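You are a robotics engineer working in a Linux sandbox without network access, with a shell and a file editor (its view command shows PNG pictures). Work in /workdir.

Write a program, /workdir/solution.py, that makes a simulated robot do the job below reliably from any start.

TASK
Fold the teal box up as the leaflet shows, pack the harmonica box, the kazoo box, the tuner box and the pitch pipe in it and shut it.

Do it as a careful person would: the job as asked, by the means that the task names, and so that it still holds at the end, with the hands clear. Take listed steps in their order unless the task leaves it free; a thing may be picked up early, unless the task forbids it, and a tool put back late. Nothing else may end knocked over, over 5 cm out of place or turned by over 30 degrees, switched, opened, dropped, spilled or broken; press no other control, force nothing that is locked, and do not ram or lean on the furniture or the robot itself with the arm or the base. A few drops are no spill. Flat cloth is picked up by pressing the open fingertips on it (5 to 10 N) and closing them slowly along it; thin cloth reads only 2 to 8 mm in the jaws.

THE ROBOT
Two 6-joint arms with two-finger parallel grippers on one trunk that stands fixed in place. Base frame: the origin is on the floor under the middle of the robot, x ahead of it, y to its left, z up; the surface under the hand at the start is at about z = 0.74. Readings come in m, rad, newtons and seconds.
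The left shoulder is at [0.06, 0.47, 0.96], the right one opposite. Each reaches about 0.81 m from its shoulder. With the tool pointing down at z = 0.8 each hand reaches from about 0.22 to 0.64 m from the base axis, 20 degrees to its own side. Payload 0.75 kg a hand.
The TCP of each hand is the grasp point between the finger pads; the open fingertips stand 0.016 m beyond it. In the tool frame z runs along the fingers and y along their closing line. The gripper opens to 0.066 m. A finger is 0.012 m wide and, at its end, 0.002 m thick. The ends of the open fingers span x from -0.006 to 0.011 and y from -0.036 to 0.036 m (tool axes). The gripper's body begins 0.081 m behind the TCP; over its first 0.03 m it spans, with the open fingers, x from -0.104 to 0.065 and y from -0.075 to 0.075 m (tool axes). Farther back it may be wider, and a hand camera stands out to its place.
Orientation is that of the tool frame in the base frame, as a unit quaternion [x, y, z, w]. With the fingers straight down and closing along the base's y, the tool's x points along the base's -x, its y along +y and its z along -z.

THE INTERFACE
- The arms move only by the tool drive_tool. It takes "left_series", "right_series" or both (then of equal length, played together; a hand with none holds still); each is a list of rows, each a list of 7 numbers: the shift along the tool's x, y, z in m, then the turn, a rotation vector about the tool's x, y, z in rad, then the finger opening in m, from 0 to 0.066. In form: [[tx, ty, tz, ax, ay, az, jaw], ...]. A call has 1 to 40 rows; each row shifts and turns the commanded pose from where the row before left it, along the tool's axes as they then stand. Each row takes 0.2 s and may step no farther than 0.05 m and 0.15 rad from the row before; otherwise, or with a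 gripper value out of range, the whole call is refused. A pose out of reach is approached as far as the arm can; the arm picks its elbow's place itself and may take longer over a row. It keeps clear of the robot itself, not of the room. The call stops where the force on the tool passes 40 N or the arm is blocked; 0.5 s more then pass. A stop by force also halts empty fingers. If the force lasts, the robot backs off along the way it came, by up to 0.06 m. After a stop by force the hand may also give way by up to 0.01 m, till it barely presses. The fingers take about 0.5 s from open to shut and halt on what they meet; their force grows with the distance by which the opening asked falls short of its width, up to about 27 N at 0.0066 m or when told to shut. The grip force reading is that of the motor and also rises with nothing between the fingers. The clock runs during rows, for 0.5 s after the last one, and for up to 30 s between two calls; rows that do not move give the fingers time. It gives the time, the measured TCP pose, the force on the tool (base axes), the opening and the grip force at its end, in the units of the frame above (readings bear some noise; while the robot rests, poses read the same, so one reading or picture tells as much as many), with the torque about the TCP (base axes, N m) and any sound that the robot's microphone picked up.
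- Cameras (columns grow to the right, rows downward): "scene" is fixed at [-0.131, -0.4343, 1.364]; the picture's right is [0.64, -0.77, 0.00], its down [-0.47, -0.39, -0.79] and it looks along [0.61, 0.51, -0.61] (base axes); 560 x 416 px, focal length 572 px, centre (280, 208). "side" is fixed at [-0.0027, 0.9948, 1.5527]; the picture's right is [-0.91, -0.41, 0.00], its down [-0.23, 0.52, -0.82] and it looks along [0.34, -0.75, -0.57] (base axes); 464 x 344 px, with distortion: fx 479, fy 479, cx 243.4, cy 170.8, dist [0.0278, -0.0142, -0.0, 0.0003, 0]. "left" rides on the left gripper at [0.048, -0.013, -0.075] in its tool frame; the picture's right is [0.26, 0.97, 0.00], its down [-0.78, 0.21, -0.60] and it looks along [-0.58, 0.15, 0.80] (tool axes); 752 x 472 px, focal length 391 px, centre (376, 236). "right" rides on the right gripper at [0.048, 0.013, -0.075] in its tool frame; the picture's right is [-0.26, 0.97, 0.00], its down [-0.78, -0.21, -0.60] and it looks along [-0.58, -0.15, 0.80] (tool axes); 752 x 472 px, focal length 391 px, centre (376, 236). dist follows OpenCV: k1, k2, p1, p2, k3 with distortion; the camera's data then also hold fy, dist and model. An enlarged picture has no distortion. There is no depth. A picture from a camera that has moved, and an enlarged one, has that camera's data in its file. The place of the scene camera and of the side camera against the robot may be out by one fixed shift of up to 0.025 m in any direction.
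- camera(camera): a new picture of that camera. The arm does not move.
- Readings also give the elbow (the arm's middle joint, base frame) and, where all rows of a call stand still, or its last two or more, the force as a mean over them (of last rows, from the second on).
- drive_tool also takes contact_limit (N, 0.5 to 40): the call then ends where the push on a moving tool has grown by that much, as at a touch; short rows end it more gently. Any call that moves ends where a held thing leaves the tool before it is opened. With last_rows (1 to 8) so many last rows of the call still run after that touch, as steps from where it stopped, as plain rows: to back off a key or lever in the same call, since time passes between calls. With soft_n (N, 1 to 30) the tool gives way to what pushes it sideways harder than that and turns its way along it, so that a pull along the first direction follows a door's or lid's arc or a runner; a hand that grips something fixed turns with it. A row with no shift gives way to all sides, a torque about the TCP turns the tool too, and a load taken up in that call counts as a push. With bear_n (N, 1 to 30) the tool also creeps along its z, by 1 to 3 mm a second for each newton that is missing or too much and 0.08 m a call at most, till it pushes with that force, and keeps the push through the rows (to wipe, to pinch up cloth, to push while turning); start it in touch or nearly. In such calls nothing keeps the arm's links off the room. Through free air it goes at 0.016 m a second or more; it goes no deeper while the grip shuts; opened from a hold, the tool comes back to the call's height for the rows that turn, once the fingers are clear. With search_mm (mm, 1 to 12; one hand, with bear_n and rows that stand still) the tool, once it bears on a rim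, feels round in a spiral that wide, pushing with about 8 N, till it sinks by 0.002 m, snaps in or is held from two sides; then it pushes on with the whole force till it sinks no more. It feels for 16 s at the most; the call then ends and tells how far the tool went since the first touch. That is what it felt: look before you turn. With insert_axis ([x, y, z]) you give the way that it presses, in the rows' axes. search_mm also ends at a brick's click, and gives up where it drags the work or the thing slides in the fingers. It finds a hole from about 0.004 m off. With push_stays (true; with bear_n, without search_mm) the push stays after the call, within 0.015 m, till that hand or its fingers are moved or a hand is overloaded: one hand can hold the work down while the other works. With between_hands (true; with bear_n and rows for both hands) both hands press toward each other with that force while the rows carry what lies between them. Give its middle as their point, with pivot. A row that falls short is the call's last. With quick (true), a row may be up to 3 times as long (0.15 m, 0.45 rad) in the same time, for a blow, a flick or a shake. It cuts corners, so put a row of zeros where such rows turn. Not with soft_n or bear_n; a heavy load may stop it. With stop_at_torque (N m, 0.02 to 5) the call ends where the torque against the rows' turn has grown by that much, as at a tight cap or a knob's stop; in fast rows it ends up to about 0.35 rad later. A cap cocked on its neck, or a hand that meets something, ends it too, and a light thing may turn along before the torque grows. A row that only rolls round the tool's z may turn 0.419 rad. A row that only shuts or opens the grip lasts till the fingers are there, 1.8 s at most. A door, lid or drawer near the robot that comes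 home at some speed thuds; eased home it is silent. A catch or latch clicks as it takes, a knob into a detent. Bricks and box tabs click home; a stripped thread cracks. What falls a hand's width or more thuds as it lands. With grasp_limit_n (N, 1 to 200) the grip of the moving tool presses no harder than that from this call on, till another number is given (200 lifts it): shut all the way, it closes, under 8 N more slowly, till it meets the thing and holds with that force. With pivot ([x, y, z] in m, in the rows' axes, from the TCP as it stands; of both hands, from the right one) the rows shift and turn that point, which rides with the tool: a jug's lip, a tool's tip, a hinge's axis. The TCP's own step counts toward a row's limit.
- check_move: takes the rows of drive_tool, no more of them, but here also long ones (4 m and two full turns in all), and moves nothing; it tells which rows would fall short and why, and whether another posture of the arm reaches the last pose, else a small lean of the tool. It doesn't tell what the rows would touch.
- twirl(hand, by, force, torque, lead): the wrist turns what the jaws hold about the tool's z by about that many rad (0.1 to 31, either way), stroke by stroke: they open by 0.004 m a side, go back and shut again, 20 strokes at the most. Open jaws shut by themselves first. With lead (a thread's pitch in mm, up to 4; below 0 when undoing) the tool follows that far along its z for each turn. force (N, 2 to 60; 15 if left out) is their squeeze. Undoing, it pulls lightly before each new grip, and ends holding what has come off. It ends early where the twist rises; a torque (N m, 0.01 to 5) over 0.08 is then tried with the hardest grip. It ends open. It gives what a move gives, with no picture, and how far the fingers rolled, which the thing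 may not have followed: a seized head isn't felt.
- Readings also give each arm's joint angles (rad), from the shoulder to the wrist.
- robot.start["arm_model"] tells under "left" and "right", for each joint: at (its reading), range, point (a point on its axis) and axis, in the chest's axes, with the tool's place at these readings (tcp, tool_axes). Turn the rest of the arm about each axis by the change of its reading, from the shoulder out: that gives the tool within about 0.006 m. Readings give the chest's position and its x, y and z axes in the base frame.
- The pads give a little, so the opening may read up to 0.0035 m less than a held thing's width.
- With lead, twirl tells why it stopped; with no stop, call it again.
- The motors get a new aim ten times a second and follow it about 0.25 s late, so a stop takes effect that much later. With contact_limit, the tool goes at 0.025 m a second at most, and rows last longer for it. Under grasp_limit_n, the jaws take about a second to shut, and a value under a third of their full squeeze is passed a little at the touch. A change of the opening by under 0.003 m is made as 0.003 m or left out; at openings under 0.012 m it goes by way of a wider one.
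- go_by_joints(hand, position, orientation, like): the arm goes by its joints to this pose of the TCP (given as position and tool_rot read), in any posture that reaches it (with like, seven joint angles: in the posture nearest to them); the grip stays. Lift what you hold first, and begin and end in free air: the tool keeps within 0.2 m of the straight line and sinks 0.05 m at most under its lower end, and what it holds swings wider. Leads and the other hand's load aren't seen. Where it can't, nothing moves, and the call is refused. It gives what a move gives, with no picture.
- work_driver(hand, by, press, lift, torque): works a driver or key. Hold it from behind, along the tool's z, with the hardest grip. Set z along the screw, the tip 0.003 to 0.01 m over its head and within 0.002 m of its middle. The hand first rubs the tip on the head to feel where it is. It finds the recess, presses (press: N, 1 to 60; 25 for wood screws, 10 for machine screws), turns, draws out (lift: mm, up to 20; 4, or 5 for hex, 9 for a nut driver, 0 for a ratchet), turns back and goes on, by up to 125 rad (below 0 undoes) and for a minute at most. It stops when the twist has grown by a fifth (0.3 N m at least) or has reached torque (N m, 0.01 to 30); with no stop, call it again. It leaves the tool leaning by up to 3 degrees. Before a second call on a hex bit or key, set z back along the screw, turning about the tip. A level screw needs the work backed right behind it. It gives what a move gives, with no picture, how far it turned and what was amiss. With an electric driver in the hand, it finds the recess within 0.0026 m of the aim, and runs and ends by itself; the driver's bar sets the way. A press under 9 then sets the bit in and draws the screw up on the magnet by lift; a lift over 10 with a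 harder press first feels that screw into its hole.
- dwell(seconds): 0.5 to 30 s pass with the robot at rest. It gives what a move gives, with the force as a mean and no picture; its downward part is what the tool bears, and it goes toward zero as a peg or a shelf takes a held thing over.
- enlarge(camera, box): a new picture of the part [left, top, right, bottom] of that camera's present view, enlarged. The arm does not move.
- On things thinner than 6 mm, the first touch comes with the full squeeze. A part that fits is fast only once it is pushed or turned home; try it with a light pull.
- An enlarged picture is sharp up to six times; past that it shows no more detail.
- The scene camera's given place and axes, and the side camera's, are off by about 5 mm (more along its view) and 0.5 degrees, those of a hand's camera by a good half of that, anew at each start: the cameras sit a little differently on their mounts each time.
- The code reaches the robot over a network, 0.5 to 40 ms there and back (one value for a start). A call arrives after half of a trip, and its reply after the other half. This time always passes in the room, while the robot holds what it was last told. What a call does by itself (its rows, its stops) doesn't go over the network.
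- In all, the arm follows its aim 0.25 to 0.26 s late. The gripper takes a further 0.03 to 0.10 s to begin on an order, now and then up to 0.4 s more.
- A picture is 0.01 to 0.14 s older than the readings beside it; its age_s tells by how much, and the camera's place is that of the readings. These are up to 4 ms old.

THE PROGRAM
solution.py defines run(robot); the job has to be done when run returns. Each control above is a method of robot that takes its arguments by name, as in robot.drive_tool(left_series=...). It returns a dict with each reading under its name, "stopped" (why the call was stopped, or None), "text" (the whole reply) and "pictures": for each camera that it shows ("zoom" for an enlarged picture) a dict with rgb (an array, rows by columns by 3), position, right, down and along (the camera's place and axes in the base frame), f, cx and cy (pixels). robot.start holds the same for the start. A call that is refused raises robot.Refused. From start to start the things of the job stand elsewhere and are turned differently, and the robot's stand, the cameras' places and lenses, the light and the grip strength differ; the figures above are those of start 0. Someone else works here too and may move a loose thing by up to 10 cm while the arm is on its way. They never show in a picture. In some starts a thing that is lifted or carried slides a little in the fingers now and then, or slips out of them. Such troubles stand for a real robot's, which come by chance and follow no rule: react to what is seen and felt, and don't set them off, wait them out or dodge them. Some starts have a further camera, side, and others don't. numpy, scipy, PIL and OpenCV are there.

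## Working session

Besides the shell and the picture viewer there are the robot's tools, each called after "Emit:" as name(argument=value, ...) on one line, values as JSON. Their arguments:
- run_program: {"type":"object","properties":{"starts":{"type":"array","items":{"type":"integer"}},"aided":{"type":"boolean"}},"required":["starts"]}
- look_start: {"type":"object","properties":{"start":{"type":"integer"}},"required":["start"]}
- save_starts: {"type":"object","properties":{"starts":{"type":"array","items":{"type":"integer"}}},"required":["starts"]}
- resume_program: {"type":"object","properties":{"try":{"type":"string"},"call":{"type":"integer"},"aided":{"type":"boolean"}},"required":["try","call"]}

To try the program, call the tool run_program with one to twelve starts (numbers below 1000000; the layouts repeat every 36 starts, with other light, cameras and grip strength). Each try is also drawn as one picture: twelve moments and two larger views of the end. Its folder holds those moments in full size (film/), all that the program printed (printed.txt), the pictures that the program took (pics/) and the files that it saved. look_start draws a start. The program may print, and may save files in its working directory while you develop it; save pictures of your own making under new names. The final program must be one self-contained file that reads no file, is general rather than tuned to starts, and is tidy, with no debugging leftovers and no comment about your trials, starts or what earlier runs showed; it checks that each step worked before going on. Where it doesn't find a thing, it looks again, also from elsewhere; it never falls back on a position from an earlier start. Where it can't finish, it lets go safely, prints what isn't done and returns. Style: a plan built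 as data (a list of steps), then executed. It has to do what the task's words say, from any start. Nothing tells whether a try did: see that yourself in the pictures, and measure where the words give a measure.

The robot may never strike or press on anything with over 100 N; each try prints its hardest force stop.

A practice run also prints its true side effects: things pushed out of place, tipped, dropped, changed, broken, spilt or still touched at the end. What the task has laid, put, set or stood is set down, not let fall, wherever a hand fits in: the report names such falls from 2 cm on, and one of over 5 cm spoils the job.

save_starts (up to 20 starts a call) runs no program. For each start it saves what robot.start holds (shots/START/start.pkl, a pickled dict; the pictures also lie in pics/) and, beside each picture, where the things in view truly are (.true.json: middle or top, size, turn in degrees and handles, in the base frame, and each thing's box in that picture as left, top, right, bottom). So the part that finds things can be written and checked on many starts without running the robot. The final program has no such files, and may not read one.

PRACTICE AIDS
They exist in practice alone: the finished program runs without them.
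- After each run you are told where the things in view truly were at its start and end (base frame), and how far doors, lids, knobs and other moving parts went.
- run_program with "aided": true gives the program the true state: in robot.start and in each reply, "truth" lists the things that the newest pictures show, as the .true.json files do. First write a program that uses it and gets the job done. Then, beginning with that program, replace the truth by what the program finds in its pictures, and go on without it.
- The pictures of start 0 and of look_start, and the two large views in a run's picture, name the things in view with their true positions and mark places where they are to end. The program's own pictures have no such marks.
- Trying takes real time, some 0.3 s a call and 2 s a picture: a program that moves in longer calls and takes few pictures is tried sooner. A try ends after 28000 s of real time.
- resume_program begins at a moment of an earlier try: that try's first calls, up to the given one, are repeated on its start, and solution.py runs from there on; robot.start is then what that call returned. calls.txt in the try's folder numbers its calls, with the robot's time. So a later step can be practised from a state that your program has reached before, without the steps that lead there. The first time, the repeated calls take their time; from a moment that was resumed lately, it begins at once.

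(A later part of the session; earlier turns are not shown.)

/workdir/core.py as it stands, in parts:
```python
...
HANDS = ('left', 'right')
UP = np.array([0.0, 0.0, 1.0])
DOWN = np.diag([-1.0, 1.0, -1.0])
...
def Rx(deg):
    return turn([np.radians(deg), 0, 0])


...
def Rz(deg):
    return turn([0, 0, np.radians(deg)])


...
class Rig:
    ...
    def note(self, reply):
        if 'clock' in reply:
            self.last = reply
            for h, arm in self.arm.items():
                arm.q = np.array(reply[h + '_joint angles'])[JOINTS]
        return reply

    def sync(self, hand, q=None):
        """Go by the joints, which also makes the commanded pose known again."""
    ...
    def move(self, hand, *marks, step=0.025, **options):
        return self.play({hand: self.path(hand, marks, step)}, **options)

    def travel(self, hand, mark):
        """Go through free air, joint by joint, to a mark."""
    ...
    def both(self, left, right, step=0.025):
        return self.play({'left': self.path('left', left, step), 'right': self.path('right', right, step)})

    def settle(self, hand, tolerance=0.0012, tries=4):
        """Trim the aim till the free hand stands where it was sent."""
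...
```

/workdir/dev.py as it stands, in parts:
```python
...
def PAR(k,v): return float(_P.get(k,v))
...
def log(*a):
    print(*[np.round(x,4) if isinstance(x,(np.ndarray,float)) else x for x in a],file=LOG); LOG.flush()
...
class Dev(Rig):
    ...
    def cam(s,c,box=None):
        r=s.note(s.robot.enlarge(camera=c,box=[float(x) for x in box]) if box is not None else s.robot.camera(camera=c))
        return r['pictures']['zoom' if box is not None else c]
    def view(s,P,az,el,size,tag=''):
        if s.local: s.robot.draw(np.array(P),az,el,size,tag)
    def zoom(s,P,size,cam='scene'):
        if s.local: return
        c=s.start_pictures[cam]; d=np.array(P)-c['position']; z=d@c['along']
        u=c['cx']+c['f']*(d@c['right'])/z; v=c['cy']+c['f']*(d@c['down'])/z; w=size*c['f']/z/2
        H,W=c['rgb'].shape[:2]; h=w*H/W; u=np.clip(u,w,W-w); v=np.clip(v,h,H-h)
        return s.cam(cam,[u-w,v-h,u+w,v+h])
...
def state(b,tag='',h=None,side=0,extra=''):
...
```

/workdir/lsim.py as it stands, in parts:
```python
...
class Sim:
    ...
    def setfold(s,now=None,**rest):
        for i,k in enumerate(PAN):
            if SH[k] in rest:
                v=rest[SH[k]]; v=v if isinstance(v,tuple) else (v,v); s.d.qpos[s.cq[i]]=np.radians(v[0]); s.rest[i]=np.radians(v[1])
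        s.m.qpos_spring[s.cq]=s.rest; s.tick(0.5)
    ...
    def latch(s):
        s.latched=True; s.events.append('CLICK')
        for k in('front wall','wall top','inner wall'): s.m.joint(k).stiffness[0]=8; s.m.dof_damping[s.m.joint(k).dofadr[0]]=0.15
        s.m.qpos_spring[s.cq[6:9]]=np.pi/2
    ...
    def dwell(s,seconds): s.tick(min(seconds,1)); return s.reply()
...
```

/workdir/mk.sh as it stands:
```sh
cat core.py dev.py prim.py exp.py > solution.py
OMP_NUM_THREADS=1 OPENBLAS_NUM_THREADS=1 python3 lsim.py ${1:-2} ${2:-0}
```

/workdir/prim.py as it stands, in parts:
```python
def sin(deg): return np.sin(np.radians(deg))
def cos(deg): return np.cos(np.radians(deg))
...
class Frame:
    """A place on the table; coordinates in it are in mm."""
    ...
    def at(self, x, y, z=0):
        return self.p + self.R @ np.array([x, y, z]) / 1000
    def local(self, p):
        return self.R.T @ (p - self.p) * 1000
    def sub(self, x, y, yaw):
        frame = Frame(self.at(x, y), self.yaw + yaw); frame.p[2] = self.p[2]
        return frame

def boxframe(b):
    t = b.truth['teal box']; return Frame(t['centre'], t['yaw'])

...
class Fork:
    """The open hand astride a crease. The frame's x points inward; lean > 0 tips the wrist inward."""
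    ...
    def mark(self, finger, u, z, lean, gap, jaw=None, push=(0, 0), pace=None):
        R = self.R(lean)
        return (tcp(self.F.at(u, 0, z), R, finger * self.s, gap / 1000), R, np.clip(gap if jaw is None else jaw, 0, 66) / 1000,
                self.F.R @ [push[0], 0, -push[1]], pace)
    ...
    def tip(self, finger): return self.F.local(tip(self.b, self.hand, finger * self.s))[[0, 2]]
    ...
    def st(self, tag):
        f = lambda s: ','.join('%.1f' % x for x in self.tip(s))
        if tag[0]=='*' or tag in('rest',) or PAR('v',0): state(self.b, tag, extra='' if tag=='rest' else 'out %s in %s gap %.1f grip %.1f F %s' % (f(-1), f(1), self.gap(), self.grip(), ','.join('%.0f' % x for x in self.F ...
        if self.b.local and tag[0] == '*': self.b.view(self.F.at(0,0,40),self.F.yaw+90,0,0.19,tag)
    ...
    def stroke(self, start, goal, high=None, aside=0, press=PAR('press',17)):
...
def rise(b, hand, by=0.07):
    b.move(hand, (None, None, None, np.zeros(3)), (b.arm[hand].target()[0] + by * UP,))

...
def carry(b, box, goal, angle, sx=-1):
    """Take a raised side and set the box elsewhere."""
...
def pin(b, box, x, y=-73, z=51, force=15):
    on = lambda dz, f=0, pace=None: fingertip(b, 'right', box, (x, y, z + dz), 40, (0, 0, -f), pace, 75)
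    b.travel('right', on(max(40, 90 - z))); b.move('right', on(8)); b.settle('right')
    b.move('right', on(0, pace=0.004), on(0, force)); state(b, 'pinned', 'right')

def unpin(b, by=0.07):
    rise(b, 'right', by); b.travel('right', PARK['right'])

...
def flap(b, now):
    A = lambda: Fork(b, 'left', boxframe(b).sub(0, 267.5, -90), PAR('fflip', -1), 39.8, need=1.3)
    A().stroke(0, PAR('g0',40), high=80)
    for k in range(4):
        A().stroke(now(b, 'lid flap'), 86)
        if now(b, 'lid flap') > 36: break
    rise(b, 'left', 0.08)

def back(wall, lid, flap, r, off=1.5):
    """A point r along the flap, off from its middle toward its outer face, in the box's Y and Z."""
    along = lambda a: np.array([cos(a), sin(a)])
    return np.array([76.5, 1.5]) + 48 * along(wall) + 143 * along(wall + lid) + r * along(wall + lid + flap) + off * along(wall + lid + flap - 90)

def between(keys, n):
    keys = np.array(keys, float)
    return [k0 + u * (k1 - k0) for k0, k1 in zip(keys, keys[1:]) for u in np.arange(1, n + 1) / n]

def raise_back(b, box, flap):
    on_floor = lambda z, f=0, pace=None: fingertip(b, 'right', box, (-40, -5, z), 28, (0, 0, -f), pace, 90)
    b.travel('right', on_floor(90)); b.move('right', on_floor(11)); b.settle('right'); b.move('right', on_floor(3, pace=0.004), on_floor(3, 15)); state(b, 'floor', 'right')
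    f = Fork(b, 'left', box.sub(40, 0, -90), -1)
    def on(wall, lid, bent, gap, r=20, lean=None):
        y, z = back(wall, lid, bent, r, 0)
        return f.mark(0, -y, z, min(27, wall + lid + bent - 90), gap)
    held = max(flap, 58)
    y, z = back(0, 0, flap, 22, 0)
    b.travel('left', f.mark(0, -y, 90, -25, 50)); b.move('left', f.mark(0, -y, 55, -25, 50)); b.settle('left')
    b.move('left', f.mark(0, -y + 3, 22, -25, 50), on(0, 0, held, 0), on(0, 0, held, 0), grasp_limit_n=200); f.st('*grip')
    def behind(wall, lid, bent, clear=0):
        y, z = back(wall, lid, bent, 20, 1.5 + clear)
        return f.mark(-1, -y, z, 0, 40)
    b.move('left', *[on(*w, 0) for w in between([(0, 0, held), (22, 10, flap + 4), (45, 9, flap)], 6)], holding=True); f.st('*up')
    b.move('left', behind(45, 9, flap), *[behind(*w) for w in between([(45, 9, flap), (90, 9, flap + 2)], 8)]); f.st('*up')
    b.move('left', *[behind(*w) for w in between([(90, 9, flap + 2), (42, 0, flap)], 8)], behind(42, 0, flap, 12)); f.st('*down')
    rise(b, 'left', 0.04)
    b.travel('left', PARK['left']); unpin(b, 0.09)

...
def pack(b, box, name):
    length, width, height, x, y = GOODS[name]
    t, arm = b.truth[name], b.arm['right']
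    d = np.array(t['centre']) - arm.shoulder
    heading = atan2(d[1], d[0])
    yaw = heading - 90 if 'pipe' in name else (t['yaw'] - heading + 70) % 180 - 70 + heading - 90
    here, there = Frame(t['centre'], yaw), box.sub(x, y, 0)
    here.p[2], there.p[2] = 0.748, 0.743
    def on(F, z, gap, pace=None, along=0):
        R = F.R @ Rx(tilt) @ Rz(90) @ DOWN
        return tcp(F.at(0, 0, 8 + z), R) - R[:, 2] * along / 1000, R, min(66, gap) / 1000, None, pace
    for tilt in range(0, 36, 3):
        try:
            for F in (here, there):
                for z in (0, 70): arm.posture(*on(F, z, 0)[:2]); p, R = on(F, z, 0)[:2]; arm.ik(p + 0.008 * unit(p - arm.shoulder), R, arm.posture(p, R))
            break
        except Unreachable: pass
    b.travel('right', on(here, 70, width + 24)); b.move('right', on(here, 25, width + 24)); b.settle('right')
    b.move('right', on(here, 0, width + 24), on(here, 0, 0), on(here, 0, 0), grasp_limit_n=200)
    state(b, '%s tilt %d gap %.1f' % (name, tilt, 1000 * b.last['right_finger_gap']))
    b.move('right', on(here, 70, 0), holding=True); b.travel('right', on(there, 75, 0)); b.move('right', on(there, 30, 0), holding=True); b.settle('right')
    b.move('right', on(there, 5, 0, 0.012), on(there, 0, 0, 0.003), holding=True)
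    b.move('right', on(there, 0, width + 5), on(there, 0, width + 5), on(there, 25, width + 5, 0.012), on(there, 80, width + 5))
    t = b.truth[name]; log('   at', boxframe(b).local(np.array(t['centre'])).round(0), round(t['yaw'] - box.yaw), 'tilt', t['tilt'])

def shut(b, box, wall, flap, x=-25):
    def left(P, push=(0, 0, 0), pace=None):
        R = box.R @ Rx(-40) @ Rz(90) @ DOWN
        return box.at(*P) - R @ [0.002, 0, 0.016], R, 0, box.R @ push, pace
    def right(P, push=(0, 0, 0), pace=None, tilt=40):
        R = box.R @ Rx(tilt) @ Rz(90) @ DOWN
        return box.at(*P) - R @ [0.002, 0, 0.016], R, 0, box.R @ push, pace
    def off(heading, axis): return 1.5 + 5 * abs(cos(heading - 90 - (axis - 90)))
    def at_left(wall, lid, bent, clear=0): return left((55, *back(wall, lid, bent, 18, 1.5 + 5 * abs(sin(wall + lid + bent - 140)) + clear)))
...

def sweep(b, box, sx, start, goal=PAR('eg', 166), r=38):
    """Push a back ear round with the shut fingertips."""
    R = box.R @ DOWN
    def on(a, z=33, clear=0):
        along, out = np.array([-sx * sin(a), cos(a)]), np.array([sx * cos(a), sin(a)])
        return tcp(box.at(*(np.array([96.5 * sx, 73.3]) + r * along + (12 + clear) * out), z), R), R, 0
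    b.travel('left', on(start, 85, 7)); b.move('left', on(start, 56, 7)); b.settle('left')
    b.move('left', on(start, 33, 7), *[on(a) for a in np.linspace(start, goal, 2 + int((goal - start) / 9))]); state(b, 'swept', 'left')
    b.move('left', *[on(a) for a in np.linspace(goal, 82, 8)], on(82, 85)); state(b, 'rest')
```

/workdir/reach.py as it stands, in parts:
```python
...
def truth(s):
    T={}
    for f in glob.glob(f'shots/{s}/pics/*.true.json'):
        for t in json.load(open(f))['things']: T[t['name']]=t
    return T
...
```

```bash
cd /workdir
python3 - <<'E'
import re
s=open('prim.py').read()
i=s.index('def raise_back'); j=s.index('GOODS =')
s=s[:i]+'''def raise_back(b, box, flap):
    pin(b, box, -35)
    f = Fork(b, 'left', box.sub(45, 0, -90), -1)
    def on(wall, lid, bent, gap, r=20):
        y, z = back(wall, lid, bent, r, 0)
        return f.mark(0, -y, z, wall + lid + bent - 90, gap)
    held = max(flap, 58)
    y, z = back(0, 0, flap, 22, 0)
    b.travel('left', f.mark(0, -y, 90, -25, 50)); b.move('left', f.mark(0, -y, 55, -25, 50)); b.settle('left')
    b.move('left', f.mark(0, -y + 3, 22, -25, 50), on(0, 0, held, 0), on(0, 0, held, 0), grasp_limit_n=200); f.st('*grip')
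    keys = [(0, 0, held), (22, 10, flap + 4), (60, 9, flap), (92, 8, PAR('un', 28))]
    for k in range(3):
        b.move('left', *[on(*w, 0) for w in between(keys[k:k + 2], 6)], holding=True); f.st('*up'); b.view(box.at(0, 60, 90), box.yaw + 180, 0, 0.46, 'up')
    b.move('left', *[on(*w, 0) for w in between([keys[-1], (60, 4, flap), (42, 0, flap)], 5)]); f.st('*down')
    b.move('left', on(42, 0, flap, 45), on(42, 0, flap, 45), on(42, 0, flap, 45, 70))
    b.travel('left', PARK['left']); unpin(b, 0.05)

'''+s[j:]
s=s.replace("""    b.move('right', on(here, 0, width + 24), on(here, 0, 0), on(here, 0, 0), grasp_limit_n=200)
""","""    b.move('right', on(here, 0, width + 24, 0.012)); log('   tips', here.local(tip(b, 'right')).round(1), b.last['right_ft_force'])
    if 'pipe' in name: b.cam('right')
    b.move('right', on(here, 0, 0), on(here, 0, 0), grasp_limit_n=200)
""")
i=s.index('def shut'); j=s.index('def sweep')
s=s[:i]+'''def shut(b, box, flap, x=-25):
    def left(P, push=(0, 0, 0), pace=None, tilt=40):
        R = box.R @ Rx(-tilt) @ Rz(90) @ DOWN
        return box.at(*P) - R @ [0.002, 0, 0.016], R, 0, box.R @ push, pace
    def right(P, push=(0, 0, 0), pace=None, tilt=40):
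        R = box.R @ Rx(tilt) @ Rz(90) @ DOWN
        return box.at(*P) - R @ [0.002, 0, 0.016], R, 0, box.R @ push, pace
    def on_lid(wall, lid, clear=0):
        a = wall + lid; tilt = np.interp(a, [60, 120], [55, 40])
        return left((55, *back(wall, lid, 0, -22, 1.5 + 5 * abs(sin(a - tilt - 180 + 90)) + clear)), 2 * np.array([0, -sin(a), cos(a)]), None, tilt)
    def at_right(wall, lid, bent, r, clear=0, push=(0, 0, 0), more=0): return right((x, *back(wall, lid, bent, r, 1.5 + 5 * abs(sin(wall + lid + bent - 220)) + clear) + [more, 0]), push)
    def see(tag, h): state(b, tag, h); b.view(box.at(0, 20, 90), box.yaw + 180, 0, 0.36, tag)
    pin(b, box, 0)
    start = on_lid(26, 0)
    b.travel('left', (start[0] + box.R @ [0, 0.04, 0.09], *start[1:3])); b.move('left', (start[0] + box.R @ [0, 0.02, 0],), start)
    keys = [(26, 0), (60, 4), (90, 10), (90, 54)]
    for k in range(3):
        b.move('left', *[on_lid(*w) for w in between(keys[k:k + 2], 6)]); see('over', 'left')
    b.settle('left'); see('settled', 'left')
    r = PAR('r', 20)
    b.move('right', (None, None, None, np.zeros(3)), right((0, -100, 70)), right((x, -110, 150)), at_right(90, 54, flap, r, 14)); b.settle('right')
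    b.move('right', at_right(90, 54, flap, r), at_right(90, 55, flap + 12, r, 0, (0, 1, -2)), at_right(90, 56, flap + 24, r, 0, (0, 2, -4))); see('both', 'right')
    b.move('left', on_lid(90, 54, 20), left((55, 70, 140)), left((20, 110, 80)), left((x, 100, 36))); b.settle('left'); see('behind', 'left')
    b.move('left', left((x, 81, 36), pace=0.006)); see('stop', 'left')
    top, more = PAR('top', 110), np.zeros(2)
    def tuck(w): return left((x, 81 - more[0], 36), (0, -w[3], 0)), at_right(*w[:3], r, 0, (0, w[3], w[4]), more[1])
    keys = [(90, 56, flap + 24, 2, -4), (90, 63, 90, 7, -3), (90, 68, top, 8, -1), (90, 78, top - 8, 7, -1)]
    for k in range(3):
        b.both(*zip(*[tuck(w) for w in between(keys[k:k + 2], 5)])); see('tuck', 'right')
        for _ in range(3 if k < 2 else 0):
            lag = [box.local(tip(b, 'left'))[1] - 81, back(*keys[k + 1][:3], r, 5)[0] - box.local(tip(b, 'right'))[1]]
            log('   lag', np.round(lag, 1))
            if sum(lag) < 1.5: break
            more = np.clip(more + np.clip(lag, -3, 6), -5, 16)
            b.both(*zip(tuck(keys[k + 1]))); state(b, 'more', 'right')
    b.zoom(box.at(0, 0, 50), 0.3, 'scene')
    y, z = back(90, 78, 98, r, 16)
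    b.both([left((x, 81, 36))], [right((x, y, z + 3))]); see('let go', 'right')
    b.move('right', right((x, y - 3, 100)), right((0, -45, 100), tilt=25), right((0, -45, 82), tilt=25), right((0, -48, 53), (0, 0, -3), 0.008, 25)); see('pressed', 'right')
    b.move('left', left((x, 100, 36)), left((0, 110, 100))); rise(b, 'right'); b.travel('left', PARK['left']); b.travel('right', PARK['right']); see('SHUT', None)

'''+s[j:]
open('prim.py','w').write(s)
E
cat > exp.py <<'E'
PARK={'right':([0.33,-0.2,0.93],DOWN,0.0),'left':([0.22,0.47,1.05],DOWN,0.066)}
def now(b,n): return b.truth['teal box '+n]['now']
def look(b,tag):
    b.cam('side'); b.zoom(boxframe(b).at(0,60,40),0.55,'scene'); state(b,tag)
def run(robot):
    b=Dev(robot)
    PARK['left']=([0.30,0.42,1.0],DOWN,0.066)
    for h in HANDS: b.sync(h)
    if b.local:
        robot.setfold(LS=89,RS=89,LF=90,RF=90,FW=90,WT=90,IW=90,LB=84,RB=84,LW=91,RW=94,FL=43); robot.latch(); b.note(robot.dwell(seconds=0.5))
    else:
        b.cam('side'); b.cam('scene')
        carry(b,boxframe(b),Frame((0.36,0.09),-20),89); b.travel('left',PARK['left'])
    raise_back(b,boxframe(b),now(b,'lid flap')); look(b,'RAISED')
    pack(b,boxframe(b),'pitch pipe')
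    b.travel('right',PARK['right'])
    shut(b,boxframe(b),now(b,'lid flap')); look(b,'END')
E
BOX="(0.36,0.09,-20)" sh mk.sh 2 0
```

```text
<module>:205 | run:721 | raise_back:625 | move:217 | path:181 | ik:96 Unreachable('left arm: too far')
TEXT CLICK
9 pinned box 360,90,-19 LS=90 RS=90 FW=90 LF=90 RF=90 LB=84 RB=84 WT=90 IW=90 FL=43 LW=91 RW=94  tip -34.4 -69.7 54.5 F 0 1 29
17 *grip FL=53 out -278.8,16.9 in -277.2,18.0 gap 1.9 grip 22.0 F 4,-12,10
18 *up tilt2 BW=17 LID=12 FL=49 out -249.1,113.5 in -247.3,113.8 gap 1.8 grip 22.0 F -1,2,-10
20 *up tilt2 BW=55 LB=87 RB=87 out -148.7,195.4 in -147.1,194.8 gap 1.7 grip 22.0 F -8,-17,-1
sim 20s real 2s
```

```bash
cd /workdir && sed -i "s/    pin(b, box, -35)/    pin(b, box, 20)/; s/f = Fork(b, 'left', box.sub(45, 0, -90), -1)/f = Fork(b, 'left', box.sub(-25, 0, -90), -1)/; s/PAR('un', 28)/PAR('un', 24)/" prim.py && BOX="(0.36,0.09,-20)" sh mk.sh 2 0
```

```text
TEXT CLICK
8 pinned box 360,90,-20 LS=90 RS=90 FW=90 LF=90 RF=90 LB=84 RB=84 WT=90 IW=90 FL=43 LW=91 RW=94  tip 20.3 -69.1 54.5 F 1 1 30
14 *grip FL=52 out -278.6,17.4 in -277.1,18.4 gap 1.8 grip 22.0 F 3,-10,10
15 *up tilt2 BW=17 LID=12 FL=50 out -248.8,112.5 in -246.9,112.8 gap 1.9 grip 22.0 F -1,1,-10
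17 *up tilt2 BW=56 LB=87 RB=87 FL=48 out -148.6,195.4 in -146.8,194.7 gap 1.9 grip 22.0 F -7,-13,-0
TEXT TOUCH leftrail/rightd405
19 *up tilt2 BW=90 LB=90 RB=90 LID=7 FL=30 out -44.3,209.7 in -42.9,208.7 gap 1.7 grip 22.0 F -16,-16,-2
22 *down BW=42 LB=87 RB=87 LID=-0 FL=43 out -221.1,147.6 in -219.2,147.8 gap 1.9 grip 22.0 F 0,-1,8
30 RAISED box 360,90,-20 LS=90 RS=90 FW=90 BW=41 LF=91 RF=91 LB=86 RB=86 WT=90 IW=90 FL=43 LW=91 RW=94 
   tips [1.9 0.2 7.8] [-2.7359 -1.2651  9.5897]
36 pitch pipe tilt 6 gap 46.6 
   at [-47. -34.  13.] -32 tilt 0
55 pinned box 361,93,-19  tip 1.6 -70.7 54.5 F -0 0 33
62 over tilt1 BW=61 LB=88 RB=88 LID=3  tip 54.6 155.5 149.9 F 14 -2 -7
64 over tilt1 BW=90 LB=90 RB=90 LID=10  tip 54.9 57.9 167.3 F 2 0 -8
65 over tilt2 LID=53  tip 55.1 -19.3 121.9 F -12 10 7
66 settled tilt2  tip 55.1 -20.8 122.5 F -11 10 7
71 both box 361,93,-22 LID=61 FL=57  tip -24.6 -64.5 115.3 F -1 -2 12
76 behind BW=88 LID=63 FL=55  tip -29.9 97.8 36.5 F 7 -2 -11
77 stop box 362,90,-23 FL=60  tip -30.9 83.4 36.4 F -5 5 3
78 tuck box 363,88,-23 BW=83 LID=68 FL=78  tip -24.9 -56.7 105.8 F -4 -8 14
   lag [ 4.3 -6.3]
80 tuck LID=73 FL=90  tip -25.0 -61.0 88.7 F -6 -14 12
   lag [ 5.5 -1.2]
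81 more FL=94  tip -25.0 -61.1 85.9 F 0 -2 -3
   lag [2.8 1.4]
81 more box 363,84,-24 FL=107  tip -25.0 -57.9 85.9 F -10 -20 11
   lag [0.2 0.7]
83 tuck BW=86 LID=83  tip -25.1 -64.6 60.2 F -4 -9 9
84 let go box 360,83,-23 FL=91  tip -24.2 -74.3 62.1 F 5 10 -10
86 pressed LID=93 FL=85  tip -2.4 -39.0 52.4 F -1 -1 13
95 SHUT box 361,83,-23 LS=90 RS=90 FW=90 BW=87 LF=90 RF=90 LB=90 RB=90 WT=90 IW=91 LID=93 FL=85 LW=91 RW=94 
95 END box 361,83,-23 LS=90 RS=90 FW=90 BW=87 LF=90 RF=90 LB=90 RB=90 WT=90 IW=91 LID=93 FL=85 LW=91 RW=94 
sim 95s real 12s
```

View /workdir/tmp/l.png

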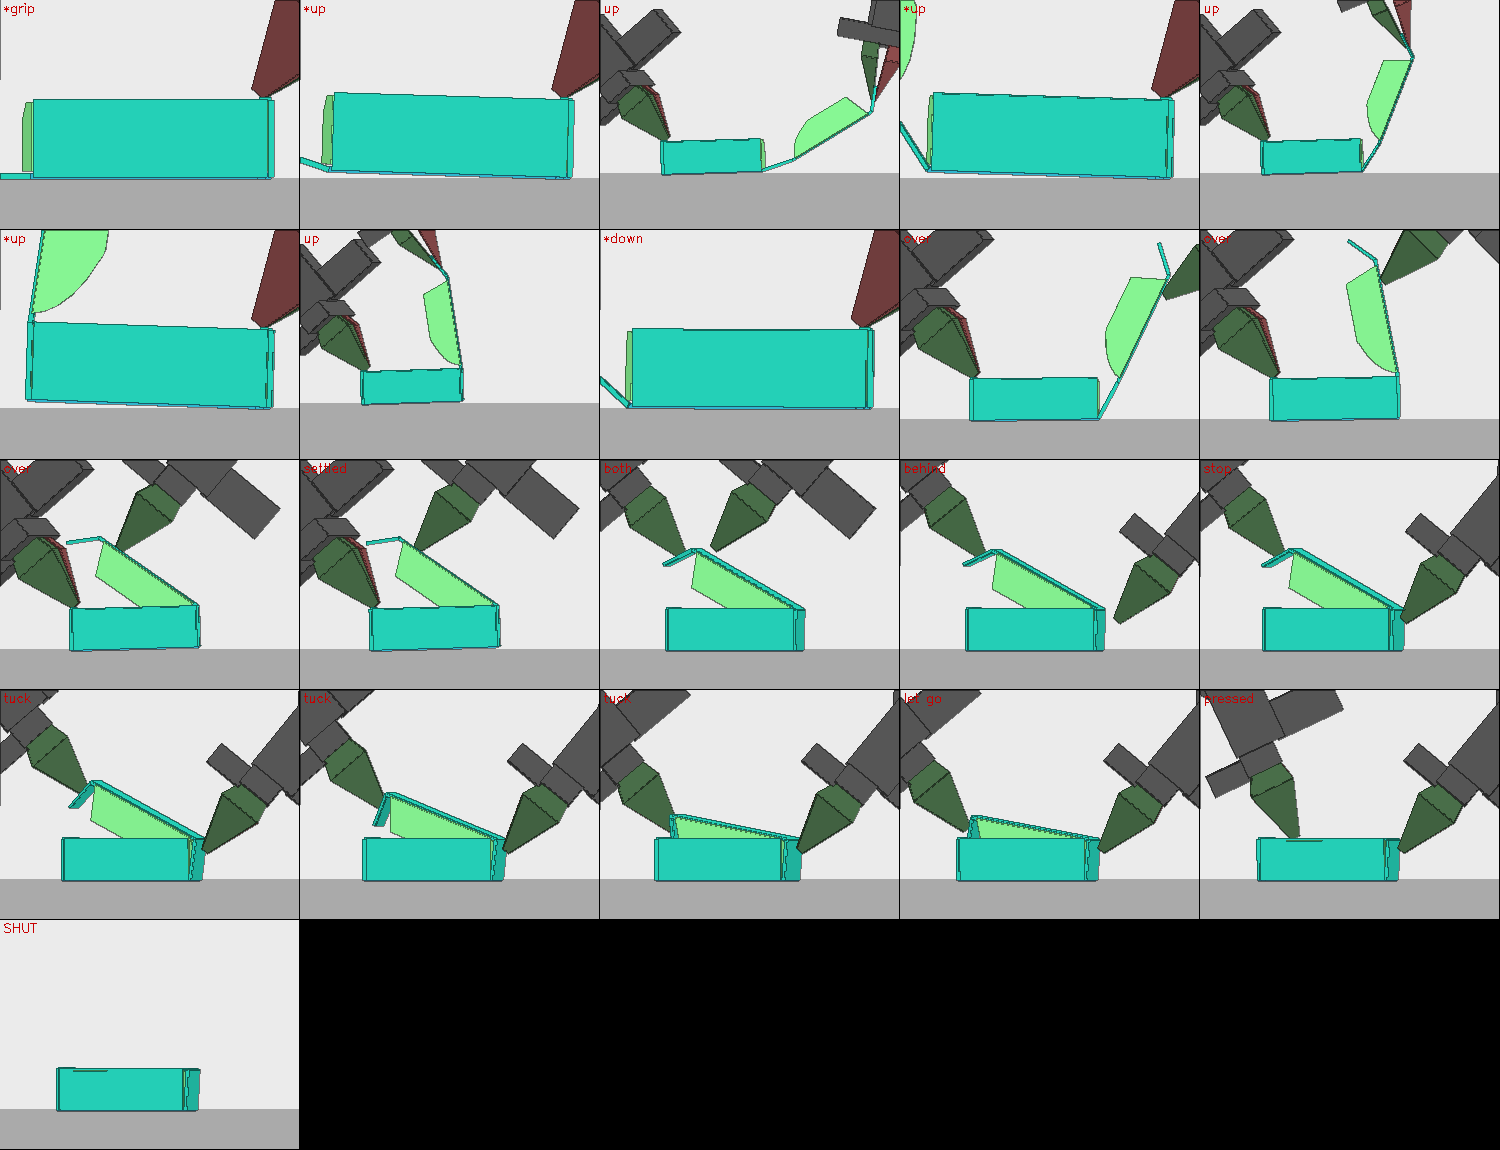

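```bash
cd /workdir && sed -i "s/    pin(b, box, 20)/    pin(b, box, 40)/; s/box.sub(-25, 0, -90), -1)/box.sub(-35, 0, -90), -1)/; s/(92, 8, PAR('un', 24))/(90, 7, PAR('un', 13))/; s/(60, 9, flap), (9/(55, 9, flap), (9/; s/\[keys\[-1\], (60, 4, flap)/[keys[-1], (55, 4, flap)/; s/return left((55, \*back(wall, lid, 0, -22/return left((40, *back(wall, lid, 0, -22/; s/    pin(b, box, 0)/    pin(b, box, 15)/; s/left((55, 70, 140))/left((40, 70, 140))/; s/def shut(b, box, flap, x=-25)/def shut(b, box, flap, x=-28)/" prim.py && for s in 0 1; do BOX="(0.36,0.09,-20)" sh mk.sh 2 $s | grep -v lag; done
```

```text
TEXT CLICK
8 pinned box 360,90,-19 LS=90 RS=90 FW=90 LF=90 RF=90 LB=84 RB=84 WT=90 IW=90 FL=43 LW=91 RW=94  tip 40.4 -69.0 54.5 F 1 1 30
14 *grip FL=52 out -278.7,17.4 in -277.1,18.4 gap 1.8 grip 22.0 F 3,-9,10
15 *up tilt2 BW=17 LID=12 FL=49 out -248.7,112.5 in -246.9,112.9 gap 1.8 grip 22.0 F -1,0,-10
17 *up tilt2 BW=50 LB=87 RB=87 out -165.5,188.5 in -163.7,187.9 gap 1.9 grip 22.0 F -6,-12,-0
19 *up tilt2 BW=87 LB=90 RB=90 LID=7 FL=19 out -56.9,211.7 in -55.1,211.1 gap 1.9 grip 22.0 F -10,-13,-2
22 *down BW=42 LB=86 RB=86 LID=0 FL=38 out -221.5,147.7 in -219.6,147.9 gap 1.8 grip 22.0 F 0,-1,8
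30 RAISED box 360,91,-19 LS=90 RS=90 FW=90 BW=39 LF=90 RF=90 LB=86 RB=86 WT=90 IW=90 FL=33 LW=91 RW=94 
   tips [1.9 0.2 7.8] [-2.7359 -1.2651  9.5897]
36 pitch pipe tilt 6 gap 46.6 
   at [-47. -34.  13.] -32 tilt 0
55 pinned box 361,93,-19  tip 16.6 -70.7 54.5 F -0 0 33
62 over tilt1 BW=61 LB=88 RB=88 LID=3  tip 39.6 155.9 149.8 F 13 -2 -7
63 over tilt1 BW=90 LB=90 RB=90 LID=9  tip 40.0 58.0 167.3 F 2 1 -8
65 over tilt2 LID=53  tip 40.1 -19.4 122.0 F -11 10 7
66 settled tilt2  tip 40.1 -20.8 122.5 F -10 10 7
71 both box 360,91,-22 LID=62 FL=45  tip -27.4 -64.5 119.3 F -1 -2 12
75 behind BW=88 FL=44  tip -32.8 99.3 36.5 F 7 -2 -11
77 stop FL=46  tip -33.1 83.0 36.7 F -5 5 3
78 tuck box 363,88,-23 BW=83 LID=70 FL=68  tip -27.7 -57.6 105.5 F -4 -10 15
80 tuck box 366,91,-24 LID=76  tip -27.7 -65.3 87.1 F -7 -15 12
80 more FL=72  tip -27.7 -64.7 86.6 F -9 -18 11
81 more box 364,85,-28 FL=84  tip -27.5 -63.2 84.5 F -11 -22 11
82 more box 361,83,-30 BW=85 FL=92  tip -27.4 -63.1 81.2 F -14 -25 9
83 tuck LID=87 LW=89  tip -27.4 -68.2 54.7 F -8 -13 9
84 let go box 359,81,-24 FL=90  tip -26.0 -72.7 62.4 F 5 10 -10
87 pressed box 362,85,-24 LW=92  tip 1.6 -36.7 67.2 F -4 -6 27
96 SHUT box 361,83,-25 LS=90 RS=90 FW=89 BW=86 LF=90 RF=90 LB=90 RB=90 WT=90 IW=90 LID=87 FL=90 LW=91 RW=93 
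96 END box 361,83,-25 LS=90 RS=90 FW=89 BW=86 LF=90 RF=90 LB=90 RB=90 WT=90 IW=90 LID=87 FL=90 LW=91 RW=93 
sim 96s real 14s
TEXT CLICK
8 pinned box 360,90,-19 LS=90 RS=90 FW=90 LF=90 RF=90 LB=84 RB=84 WT=90 IW=90 FL=43 LW=91 RW=94  tip 41.5 -69.9 54.6 F 1 1 28
14 *grip FL=53 out -278.5,16.3 in -276.9,17.3 gap 1.9 grip 22.0 F 3,-9,10
16 *up tilt2 BW=17 LID=12 FL=49 out -248.8,113.2 in -246.9,113.6 gap 1.9 grip 22.0 F -2,0,-9
18 *up tilt2 BW=50 LB=87 RB=87 out -165.3,188.7 in -163.6,188.2 gap 1.8 grip 22.0 F -6,-12,-0
20 *up tilt1 BW=88 LB=90 RB=90 LID=7 FL=18 out -55.3,210.9 in -53.5,210.2 gap 2.0 grip 22.0 F -11,-13,-2
23 *down BW=43 LB=86 RB=86 LID=0 FL=38 out -221.5,147.5 in -219.5,147.7 gap 1.9 grip 22.0 F 0,-1,8
31 RAISED box 360,90,-20 LS=90 RS=90 FW=90 BW=40 LF=90 RF=90 LB=86 RB=86 WT=90 IW=90 FL=33 LW=91 RW=94 
   tips [0.  0.9 8.4] [-2.6812 -1.3658  9.5845]
36 pitch pipe tilt 6 gap 46.6 
   at [-46. -36.  13.] -33 tilt 0
55 pinned box 361,92,-20  tip 15.1 -69.1 54.5 F 0 0 30
62 over tilt1 BW=61 LB=88 RB=88 LID=3  tip 41.0 156.5 149.8 F 13 -2 -7
63 over tilt1 BW=90 LB=90 RB=90 LID=9  tip 39.5 58.2 168.1 F 2 1 -8
65 over tilt1 LID=54  tip 39.5 -18.9 120.4 F -10 10 8
68 settled tilt2  tip 39.9 -20.7 122.4 F 2 0 -8
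72 both box 361,91,-22 LID=60 FL=45  tip -26.7 -63.4 122.4 F -1 -2 12
75 behind BW=89  tip -33.4 98.8 36.6 F 0 -1 10
77 stop  tip -32.4 82.9 36.4 F -9 6 11
78 tuck box 362,87,-24 BW=83 LID=70 FL=68  tip -27.1 -58.8 103.5 F -4 -10 15
80 tuck box 364,90,-26 LID=75 FL=70  tip -27.0 -64.4 89.0 F -7 -15 12
80 more FL=75  tip -27.0 -63.5 88.7 F -8 -16 12
81 more tilt1 box 362,85,-28 FL=87  tip -26.8 -61.2 88.2 F -10 -18 12
82 more box 360,83,-30 FL=101  tip -26.8 -59.4 86.8 F -12 -21 11
83 tuck BW=86 LID=86 FL=98  tip -27.0 -67.1 56.4 F -7 -11 8
84 let go box 358,83,-23 FL=90  tip -25.9 -73.0 63.4 F 5 10 -10
87 pressed box 361,86,-23  tip 0.4 -36.4 67.3 F -3 -5 24
96 SHUT box 360,84,-24 LS=90 RS=90 FW=89 BW=86 LF=90 RF=90 LB=90 RB=90 WT=90 IW=90 LID=86 FL=90 LW=91 RW=94 
96 END box 360,84,-24 LS=90 RS=90 FW=89 BW=86 LF=90 RF=90 LB=90 RB=90 WT=90 IW=90 LID=86 FL=90 LW=91 RW=94 
sim 96s real 12s
```

```bash
cd /workdir && python3 - <<'E'
s=open('prim.py').read()
i=s.index('def shut'); j=s.index('def sweep')
s=s[:i]+'''def shut(b, box, flap, x=-12, r=PAR('r', 21), wide=0.06):
    def left(P, push=(0, 0, 0), pace=None, tilt=40, jaw=wide):
        R = box.R @ Rx(-tilt) @ Rz(90) @ DOWN
        return box.at(*P) - R @ [0.002, 0, 0.016], R, jaw, box.R @ push, pace
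    def right(P, push=(0, 0, 0), pace=None, tilt=40, jaw=wide):
        R = box.R @ Rx(tilt) @ Rz(90) @ DOWN
        return box.at(*P) - R @ [0.002, 0, 0.016], R, jaw, box.R @ push, pace
    def on_lid(wall, lid, clear=0):
        a = wall + lid; tilt = np.interp(a, [100, 140], [55, 48])
        return left((35, *back(wall, lid, 0, -28, 1.5 + 5 * abs(cos(a - tilt)) + clear)), 2 * np.array([0, -sin(a), cos(a)]), None, tilt, 0)
    def at_right(wall, lid, bent, r, clear=0, push=(0, 0, 0), more=0): return right((x, *back(wall, lid, bent, r, 1.5 + 5 * abs(sin(wall + lid + bent - 220)) + clear) + [more, 0]), push)
    def see(tag, h): state(b, tag, h); b.view(box.at(0, 20, 90), box.yaw + 180, 0, 0.36, tag)
    pin(b, box, 20)
    start = on_lid(26, 0)
    b.travel('left', (start[0] + box.R @ [0, 0.04, 0.09], *start[1:3])); b.move('left', (start[0] + box.R @ [0, 0.02, 0],), start)
    keys = [(26, 0), (60, 4), (90, 10), (90, 53)]
    b.move('left', *[on_lid(*w) for w in between(keys, 5)]); see('over', 'left')
    b.move('right', (None, None, None, np.zeros(3)), right((10, -100, 70), jaw=0), right((x, -110, 150)), at_right(90, 54, flap, r, 14)); b.settle('right')
    b.move('right', at_right(90, 54, flap, r), at_right(90, 55, flap + 12, r, 0, (0, 0, -1)), at_right(90, 56, flap + 24, r, 0, (0, 1, -2))); see('both', 'right')
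    high = PAR('high', 42)
    b.move('left', on_lid(90, 54, 20), left((35, 70, 140)), left((20, 110, 80)), left((x, 100, high))); b.settle('left'); see('behind', 'left')
    b.move('left', left((x, 82, high), pace=0.006)); see('stop', 'left')
    top, more = PAR('top', 110), np.zeros(2)
    def tuck(w): return left((x, 82 - more[0], high), (0, -w[3], 0)), at_right(*w[:3], r, 0, (0, w[3], w[4]), more[1])
    keys = [(90, 56, flap + 24, 1, -2), (90, 61, 90, 7, -2), (90, 66, top, 9, -1), (90, 78, top - 8, 8, -1)]
    for k in range(3):
        b.both(*zip(*[tuck(w) for w in between(keys[k:k + 2], 5)])); see('tuck', 'right')
        for _ in range(3 if k < 2 else 0):
            lag = [box.local(tip(b, 'left'))[1] - 82, back(*keys[k + 1][:3], r, 5)[0] - box.local(tip(b, 'right'))[1]]
            log('   lag', np.round(lag, 1))
            if sum(lag) < 1.5: break
            more = np.clip(more + np.clip(lag, -3, 6), -5, 16)
            b.both(*zip(tuck(keys[k + 1]))); state(b, 'more', 'right')
    b.zoom(box.at(0, 0, 50), 0.3, 'scene')
    y, z = back(90, 78, 98, r, 18)
    b.both([left((x, 82, high))], [right((x, y, z + 3))]); see('let go', 'right')
    b.move('right', right((x, y - 3, 100)), right((x, -45, 100), tilt=25), right((x, -45, 82), tilt=25))
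    b.both([left((x, 82, high)), left((x, 76, high), (0, -3, 0), 0.002)], [right((x, -50, 68), (0, 0, -2), 0.008, 25), right((x, -52, 53), (0, 0, -8), 0.005, 25)]); see('pressed', 'right')
    b.move('left', left((x, 100, high)), left((0, 110, 100))); rise(b, 'right'); b.travel('left', PARK['left']); b.travel('right', PARK['right']); see('SHUT', None)

'''+s[j:]
open('prim.py','w').write(s)
E
for s in 0 1 2; do BOX="(0.36,0.09,-20)" sh mk.sh 2 $s | tail -n +12 | grep -v END; done
```

```text
55 pinned box 361,93,-19  tip 21.6 -70.7 54.4 F -0 0 32
63 over tilt1 BW=90 LB=90 RB=90 LID=53  tip 34.5 -13.0 118.1 F -10 9 9
69 both LID=59 FL=45  tip -10.3 -62.7 125.1 F -1 -2 12
72 behind  tip -14.8 99.8 41.5 F 0 0 10
74 stop  tip -17.7 83.0 38.7 F -9 5 11
75 tuck box 362,89,-20 BW=84 LID=70 FL=67  tip -10.7 -58.3 105.1 F -3 -8 13
   lag [ 2.6 -3. ]
77 tuck box 366,92,-20 LID=75 FL=62  tip -11.6 -60.3 95.5 F -5 -14 13
   lag [ 5.4 -1.8]
77 more box 366,89,-20  tip -12.0 -59.6 94.5 F 2 -2 -5
   lag [2.8 0.1]
78 more LID=76 FL=59  tip -12.4 -58.6 94.0 F 1 -4 -5
   lag [0.9 0.8]
79 more box 365,86,-20  tip -12.7 -57.9 93.6 F -6 -16 3
80 tuck tilt1 box 356,76,-20 BW=90 LID=85 FL=36  tip -10.2 -47.9 66.3 F -1 -3 12
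81 let go box 349,68,-18  tip -11.1 -54.6 66.5 F 6 11 -7
84 pressed box 357,87,-19 LID=90 FL=2  tip -11.8 -45.5 56.1 F -2 -3 22
94 SHUT box 357,86,-19 LS=90 RS=90 FW=90 BW=46 LF=90 RF=90 LB=87 RB=86 WT=90 IW=90 LID=48 FL=17 LW=91 RW=94 
sim 94s real 9s
55 pinned box 361,92,-20  tip 20.1 -69.1 54.5 F 0 0 30
63 over tilt1 BW=90 LB=90 RB=90 LID=53  tip 35.9 -13.3 118.4 F -10 9 9
68 both LID=60 FL=44  tip -9.5 -61.9 124.6 F -1 -2 12
71 behind  tip -15.4 100.3 41.4 F 0 0 10
72 stop  tip -15.3 83.3 40.7 F -9 5 10
74 tuck box 363,90,-20 BW=86 LID=67 FL=67  tip -9.6 -58.8 106.5 F -3 -8 13
   lag [ 2.  -3.3]
75 tuck box 366,92,-20 LID=75 FL=62  tip -10.2 -59.7 96.3 F -5 -14 13
   lag [ 5.4 -2.2]
76 more box 365,89,-20 LID=76 FL=60  tip -10.6 -59.7 93.3 F 2 -2 -5
   lag [2.2 0.6]
77 more  tip -10.9 -58.8 92.9 F -4 -13 1
   lag [0.7 1.2]
77 more box 365,86,-20 LID=78 FL=57  tip -11.2 -58.6 90.8 F -9 -22 10
79 tuck tilt1 box 356,77,-20 BW=90 LID=85 FL=33  tip -11.7 -49.8 64.7 F -3 -6 12
80 let go box 351,72,-17  tip -11.0 -58.9 63.5 F 6 11 -8
83 pressed box 359,88,-18 LID=90 FL=2  tip -12.8 -45.9 56.1 F -2 -4 23
92 SHUT box 359,84,-19 LS=90 RS=90 FW=90 BW=46 LF=90 RF=90 LB=87 RB=86 WT=90 IW=90 LID=48 FL=16 LW=91 RW=94 
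sim 92s real 9s
58 pinned box 361,94,-19  tip 20.8 -69.2 54.5 F 0 1 31
66 over tilt1 BW=90 LB=90 RB=90 LID=53  tip 34.5 -14.6 120.2 F -10 9 9
73 both LID=59 FL=45  tip -10.4 -62.9 123.8 F -1 -2 12
76 behind BW=89  tip -14.1 99.6 42.0 F 0 0 10
77 stop  tip -15.2 83.1 41.1 F -9 6 11
79 tuck box 363,92,-19 BW=86 LID=67 FL=68  tip -10.9 -59.3 106.3 F -3 -9 14
   lag [ 2.5 -3.3]
80 tuck box 365,93,-19 LID=75 FL=61  tip -11.8 -61.7 93.0 F -4 -15 13
   lag [ 5.5 -0.4]
81 more box 365,90,-20 FL=58  tip -12.6 -60.4 91.5 F -3 -12 9
   lag [2.7 1. ]
82 more box 365,88,-19 LID=78 FL=57  tip -13.5 -58.5 90.5 F -10 -23 10
   lag [0.  1.5]
82 more FL=37  tip -15.1 -54.7 90.4 F -9 -20 10
84 tuck box 356,76,-20 BW=90 LID=84 FL=35  tip -14.8 -40.8 67.8 F -0 -0 12
85 let go box 350,60,-18  tip -14.4 -45.9 65.5 F 6 11 -7
88 pressed box 348,53,-19 BW=87 LID=90 FL=19  tip -13.8 -8.3 57.6 F -1 -3 23
98 SHUT box 339,-5,-31 LS=90 RS=90 FW=90 BW=46 LF=90 RF=90 LB=87 RB=87 WT=90 IW=90 LID=48 FL=32 LW=91 RW=94 
sim 98s real 10s
```

```bash
cd /workdir && python3 - <<'E'
s=open('prim.py').read()
i=s.index('def raise_back'); j=s.index('GOODS =')
s=s[:i]+'''def raise_back(b, box, flap):
    """The left fingertips lift the lid by its flap, slip under it and push the back wall upright."""
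    R = box.R @ Rx(-50) @ Rz(-90) @ DOWN
    def on(wall, radius, push=0):
        P = box.at(10, 76.5 + radius * cos(wall), 1.5 + radius * sin(wall))
        return P - R @ [-0.003, 0, 0.016], R, 0, box.R @ [0, -push * sin(wall + 30), push * cos(wall + 30)]
    pin(b, box, 10)
    start = on(3.8, 222)
    b.travel('left', (start[0] + 0.08 * UP + box.R @ [0, 0.015, 0], R, 0)); b.move('left', (start[0] + 0.012 * UP,), start); b.settle('left')
    keys = [(3.8, 222, 0), (4, 200, 1), (8, 194, 3), (30, 191, 3), (50, 172, 2), (97, 166, 2), (24, 168, 0), (22, 215, 0)]
    for k in range(len(keys) - 1):
        b.move('left', *[on(*w) for w in between(keys[k:k + 2], 5)]); state(b, 'up', 'left'); b.view(box.at(0, 120, 90), box.yaw + 180, 0, 0.5, 'up')
    rise(b, 'left', 0.1)
    b.travel('left', PARK['left']); unpin(b, 0.05)

'''+s[j:]
s=s.replace("at_right(90, 55, flap + 12, r, 0, (0, 0, -1)), at_right(90, 56, flap + 24, r, 0, (0, 1, -2))","at_right(90, 55, flap + 9, r, 0, (0, 0, -1)), at_right(90, 56, flap + 18, r, 0, (0, 1, -2))").replace("keys = [(90, 56, flap + 24, 1, -2)","keys = [(90, 56, flap + 18, 1, -2)")
s=s.replace("""        A().stroke(now(b, 'lid flap'), 86)
        if now(b, 'lid flap') > 36: break""","""        A().stroke(now(b, 'lid flap'), 108)
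        if now(b, 'lid flap') > 48: break""")
open('prim.py','w').write(s)
E
sed -i "s/FL=43/FL=PAR('fl',57)/" exp.py
for s in 0; do BOX="(0.36,0.09,-20)" sh mk.sh 2 $s | grep -v END; done
```

```text
TEXT CLICK
8 pinned box 360,90,-19 LS=90 RS=90 FW=90 LF=90 RF=90 LB=84 RB=84 WT=90 IW=90 FL=57 LW=91 RW=94  tip 10.6 -69.7 54.5 F 1 1 29
17 up FL=59  tip 11.2 281.2 12.2 F 12 2 -13
18 up BW=2 LID=3 FL=71  tip 11.2 276.2 27.3 F 13 3 -11
20 up BW=14 LID=14 FL=79  tip 11.2 249.0 94.2 F 14 3 -7
21 up BW=2 LID=56 FL=76  tip 11.3 194.0 134.2 F 12 2 -2
24 up BW=7 LID=95 FL=66  tip 9.6 59.7 160.2 F -10 5 7
26 up BW=-1 LID=15 FL=115  tip 10.4 240.1 67.5 F -12 2 13
28 up LID=21 FL=64  tip 9.1 280.2 77.4 F -12 -1 10
39 RAISED box 360,89,-20 LS=90 RS=90 FW=90 LF=90 RF=90 LB=84 RB=84 WT=90 IW=90 LID=25 FL=60 LW=91 RW=94 
   tips [ 0.1 -1.5  6.5] [-2.5253 -1.5462  9.6057]
45 pitch pipe tilt 6 gap 46.6 
   at [-47. -31.  13.] -33 tilt 0
65 pinned  tip 21.3 -70.1 54.4 F 1 1 31
73 over LID=23 FL=64  tip 31.6 -16.0 118.1 F -11 8 8
80 both FL=63  tip -12.9 -57.8 115.5 F -1 -3 9
TEXT TOUCH leftd405/lid flap
83 behind box 350,63,-14 BW=-2 LID=11 FL=67  tip -0.1 128.4 41.4 F 0 1 10
85 stop box 342,48,-14  tip 0.5 128.3 40.3 F -9 5 11
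86 tuck box 338,40,-14  tip -8.9 -1.7 107.8 F -0 -1 10
   lag [-8.1 -6.7]
88 tuck box 337,37,-14  tip -6.7 3.0 96.0 F -2 -5 9
   lag [-10.9  -6.4]
89 tuck  tip -8.9 -4.1 68.8 F -1 -1 10
90 let go LID=14  tip -11.8 -24.4 63.2 F 5 10 -10
94 pressed box 333,29,-15  tip -8.9 3.9 36.7 F -1 -1 10
103 SHUT box 333,29,-15 LS=90 RS=90 FW=90 LF=90 RF=90 LB=84 RB=84 WT=90 IW=90 LID=21 FL=63 LW=91 RW=94 
sim 103s real 12s
```

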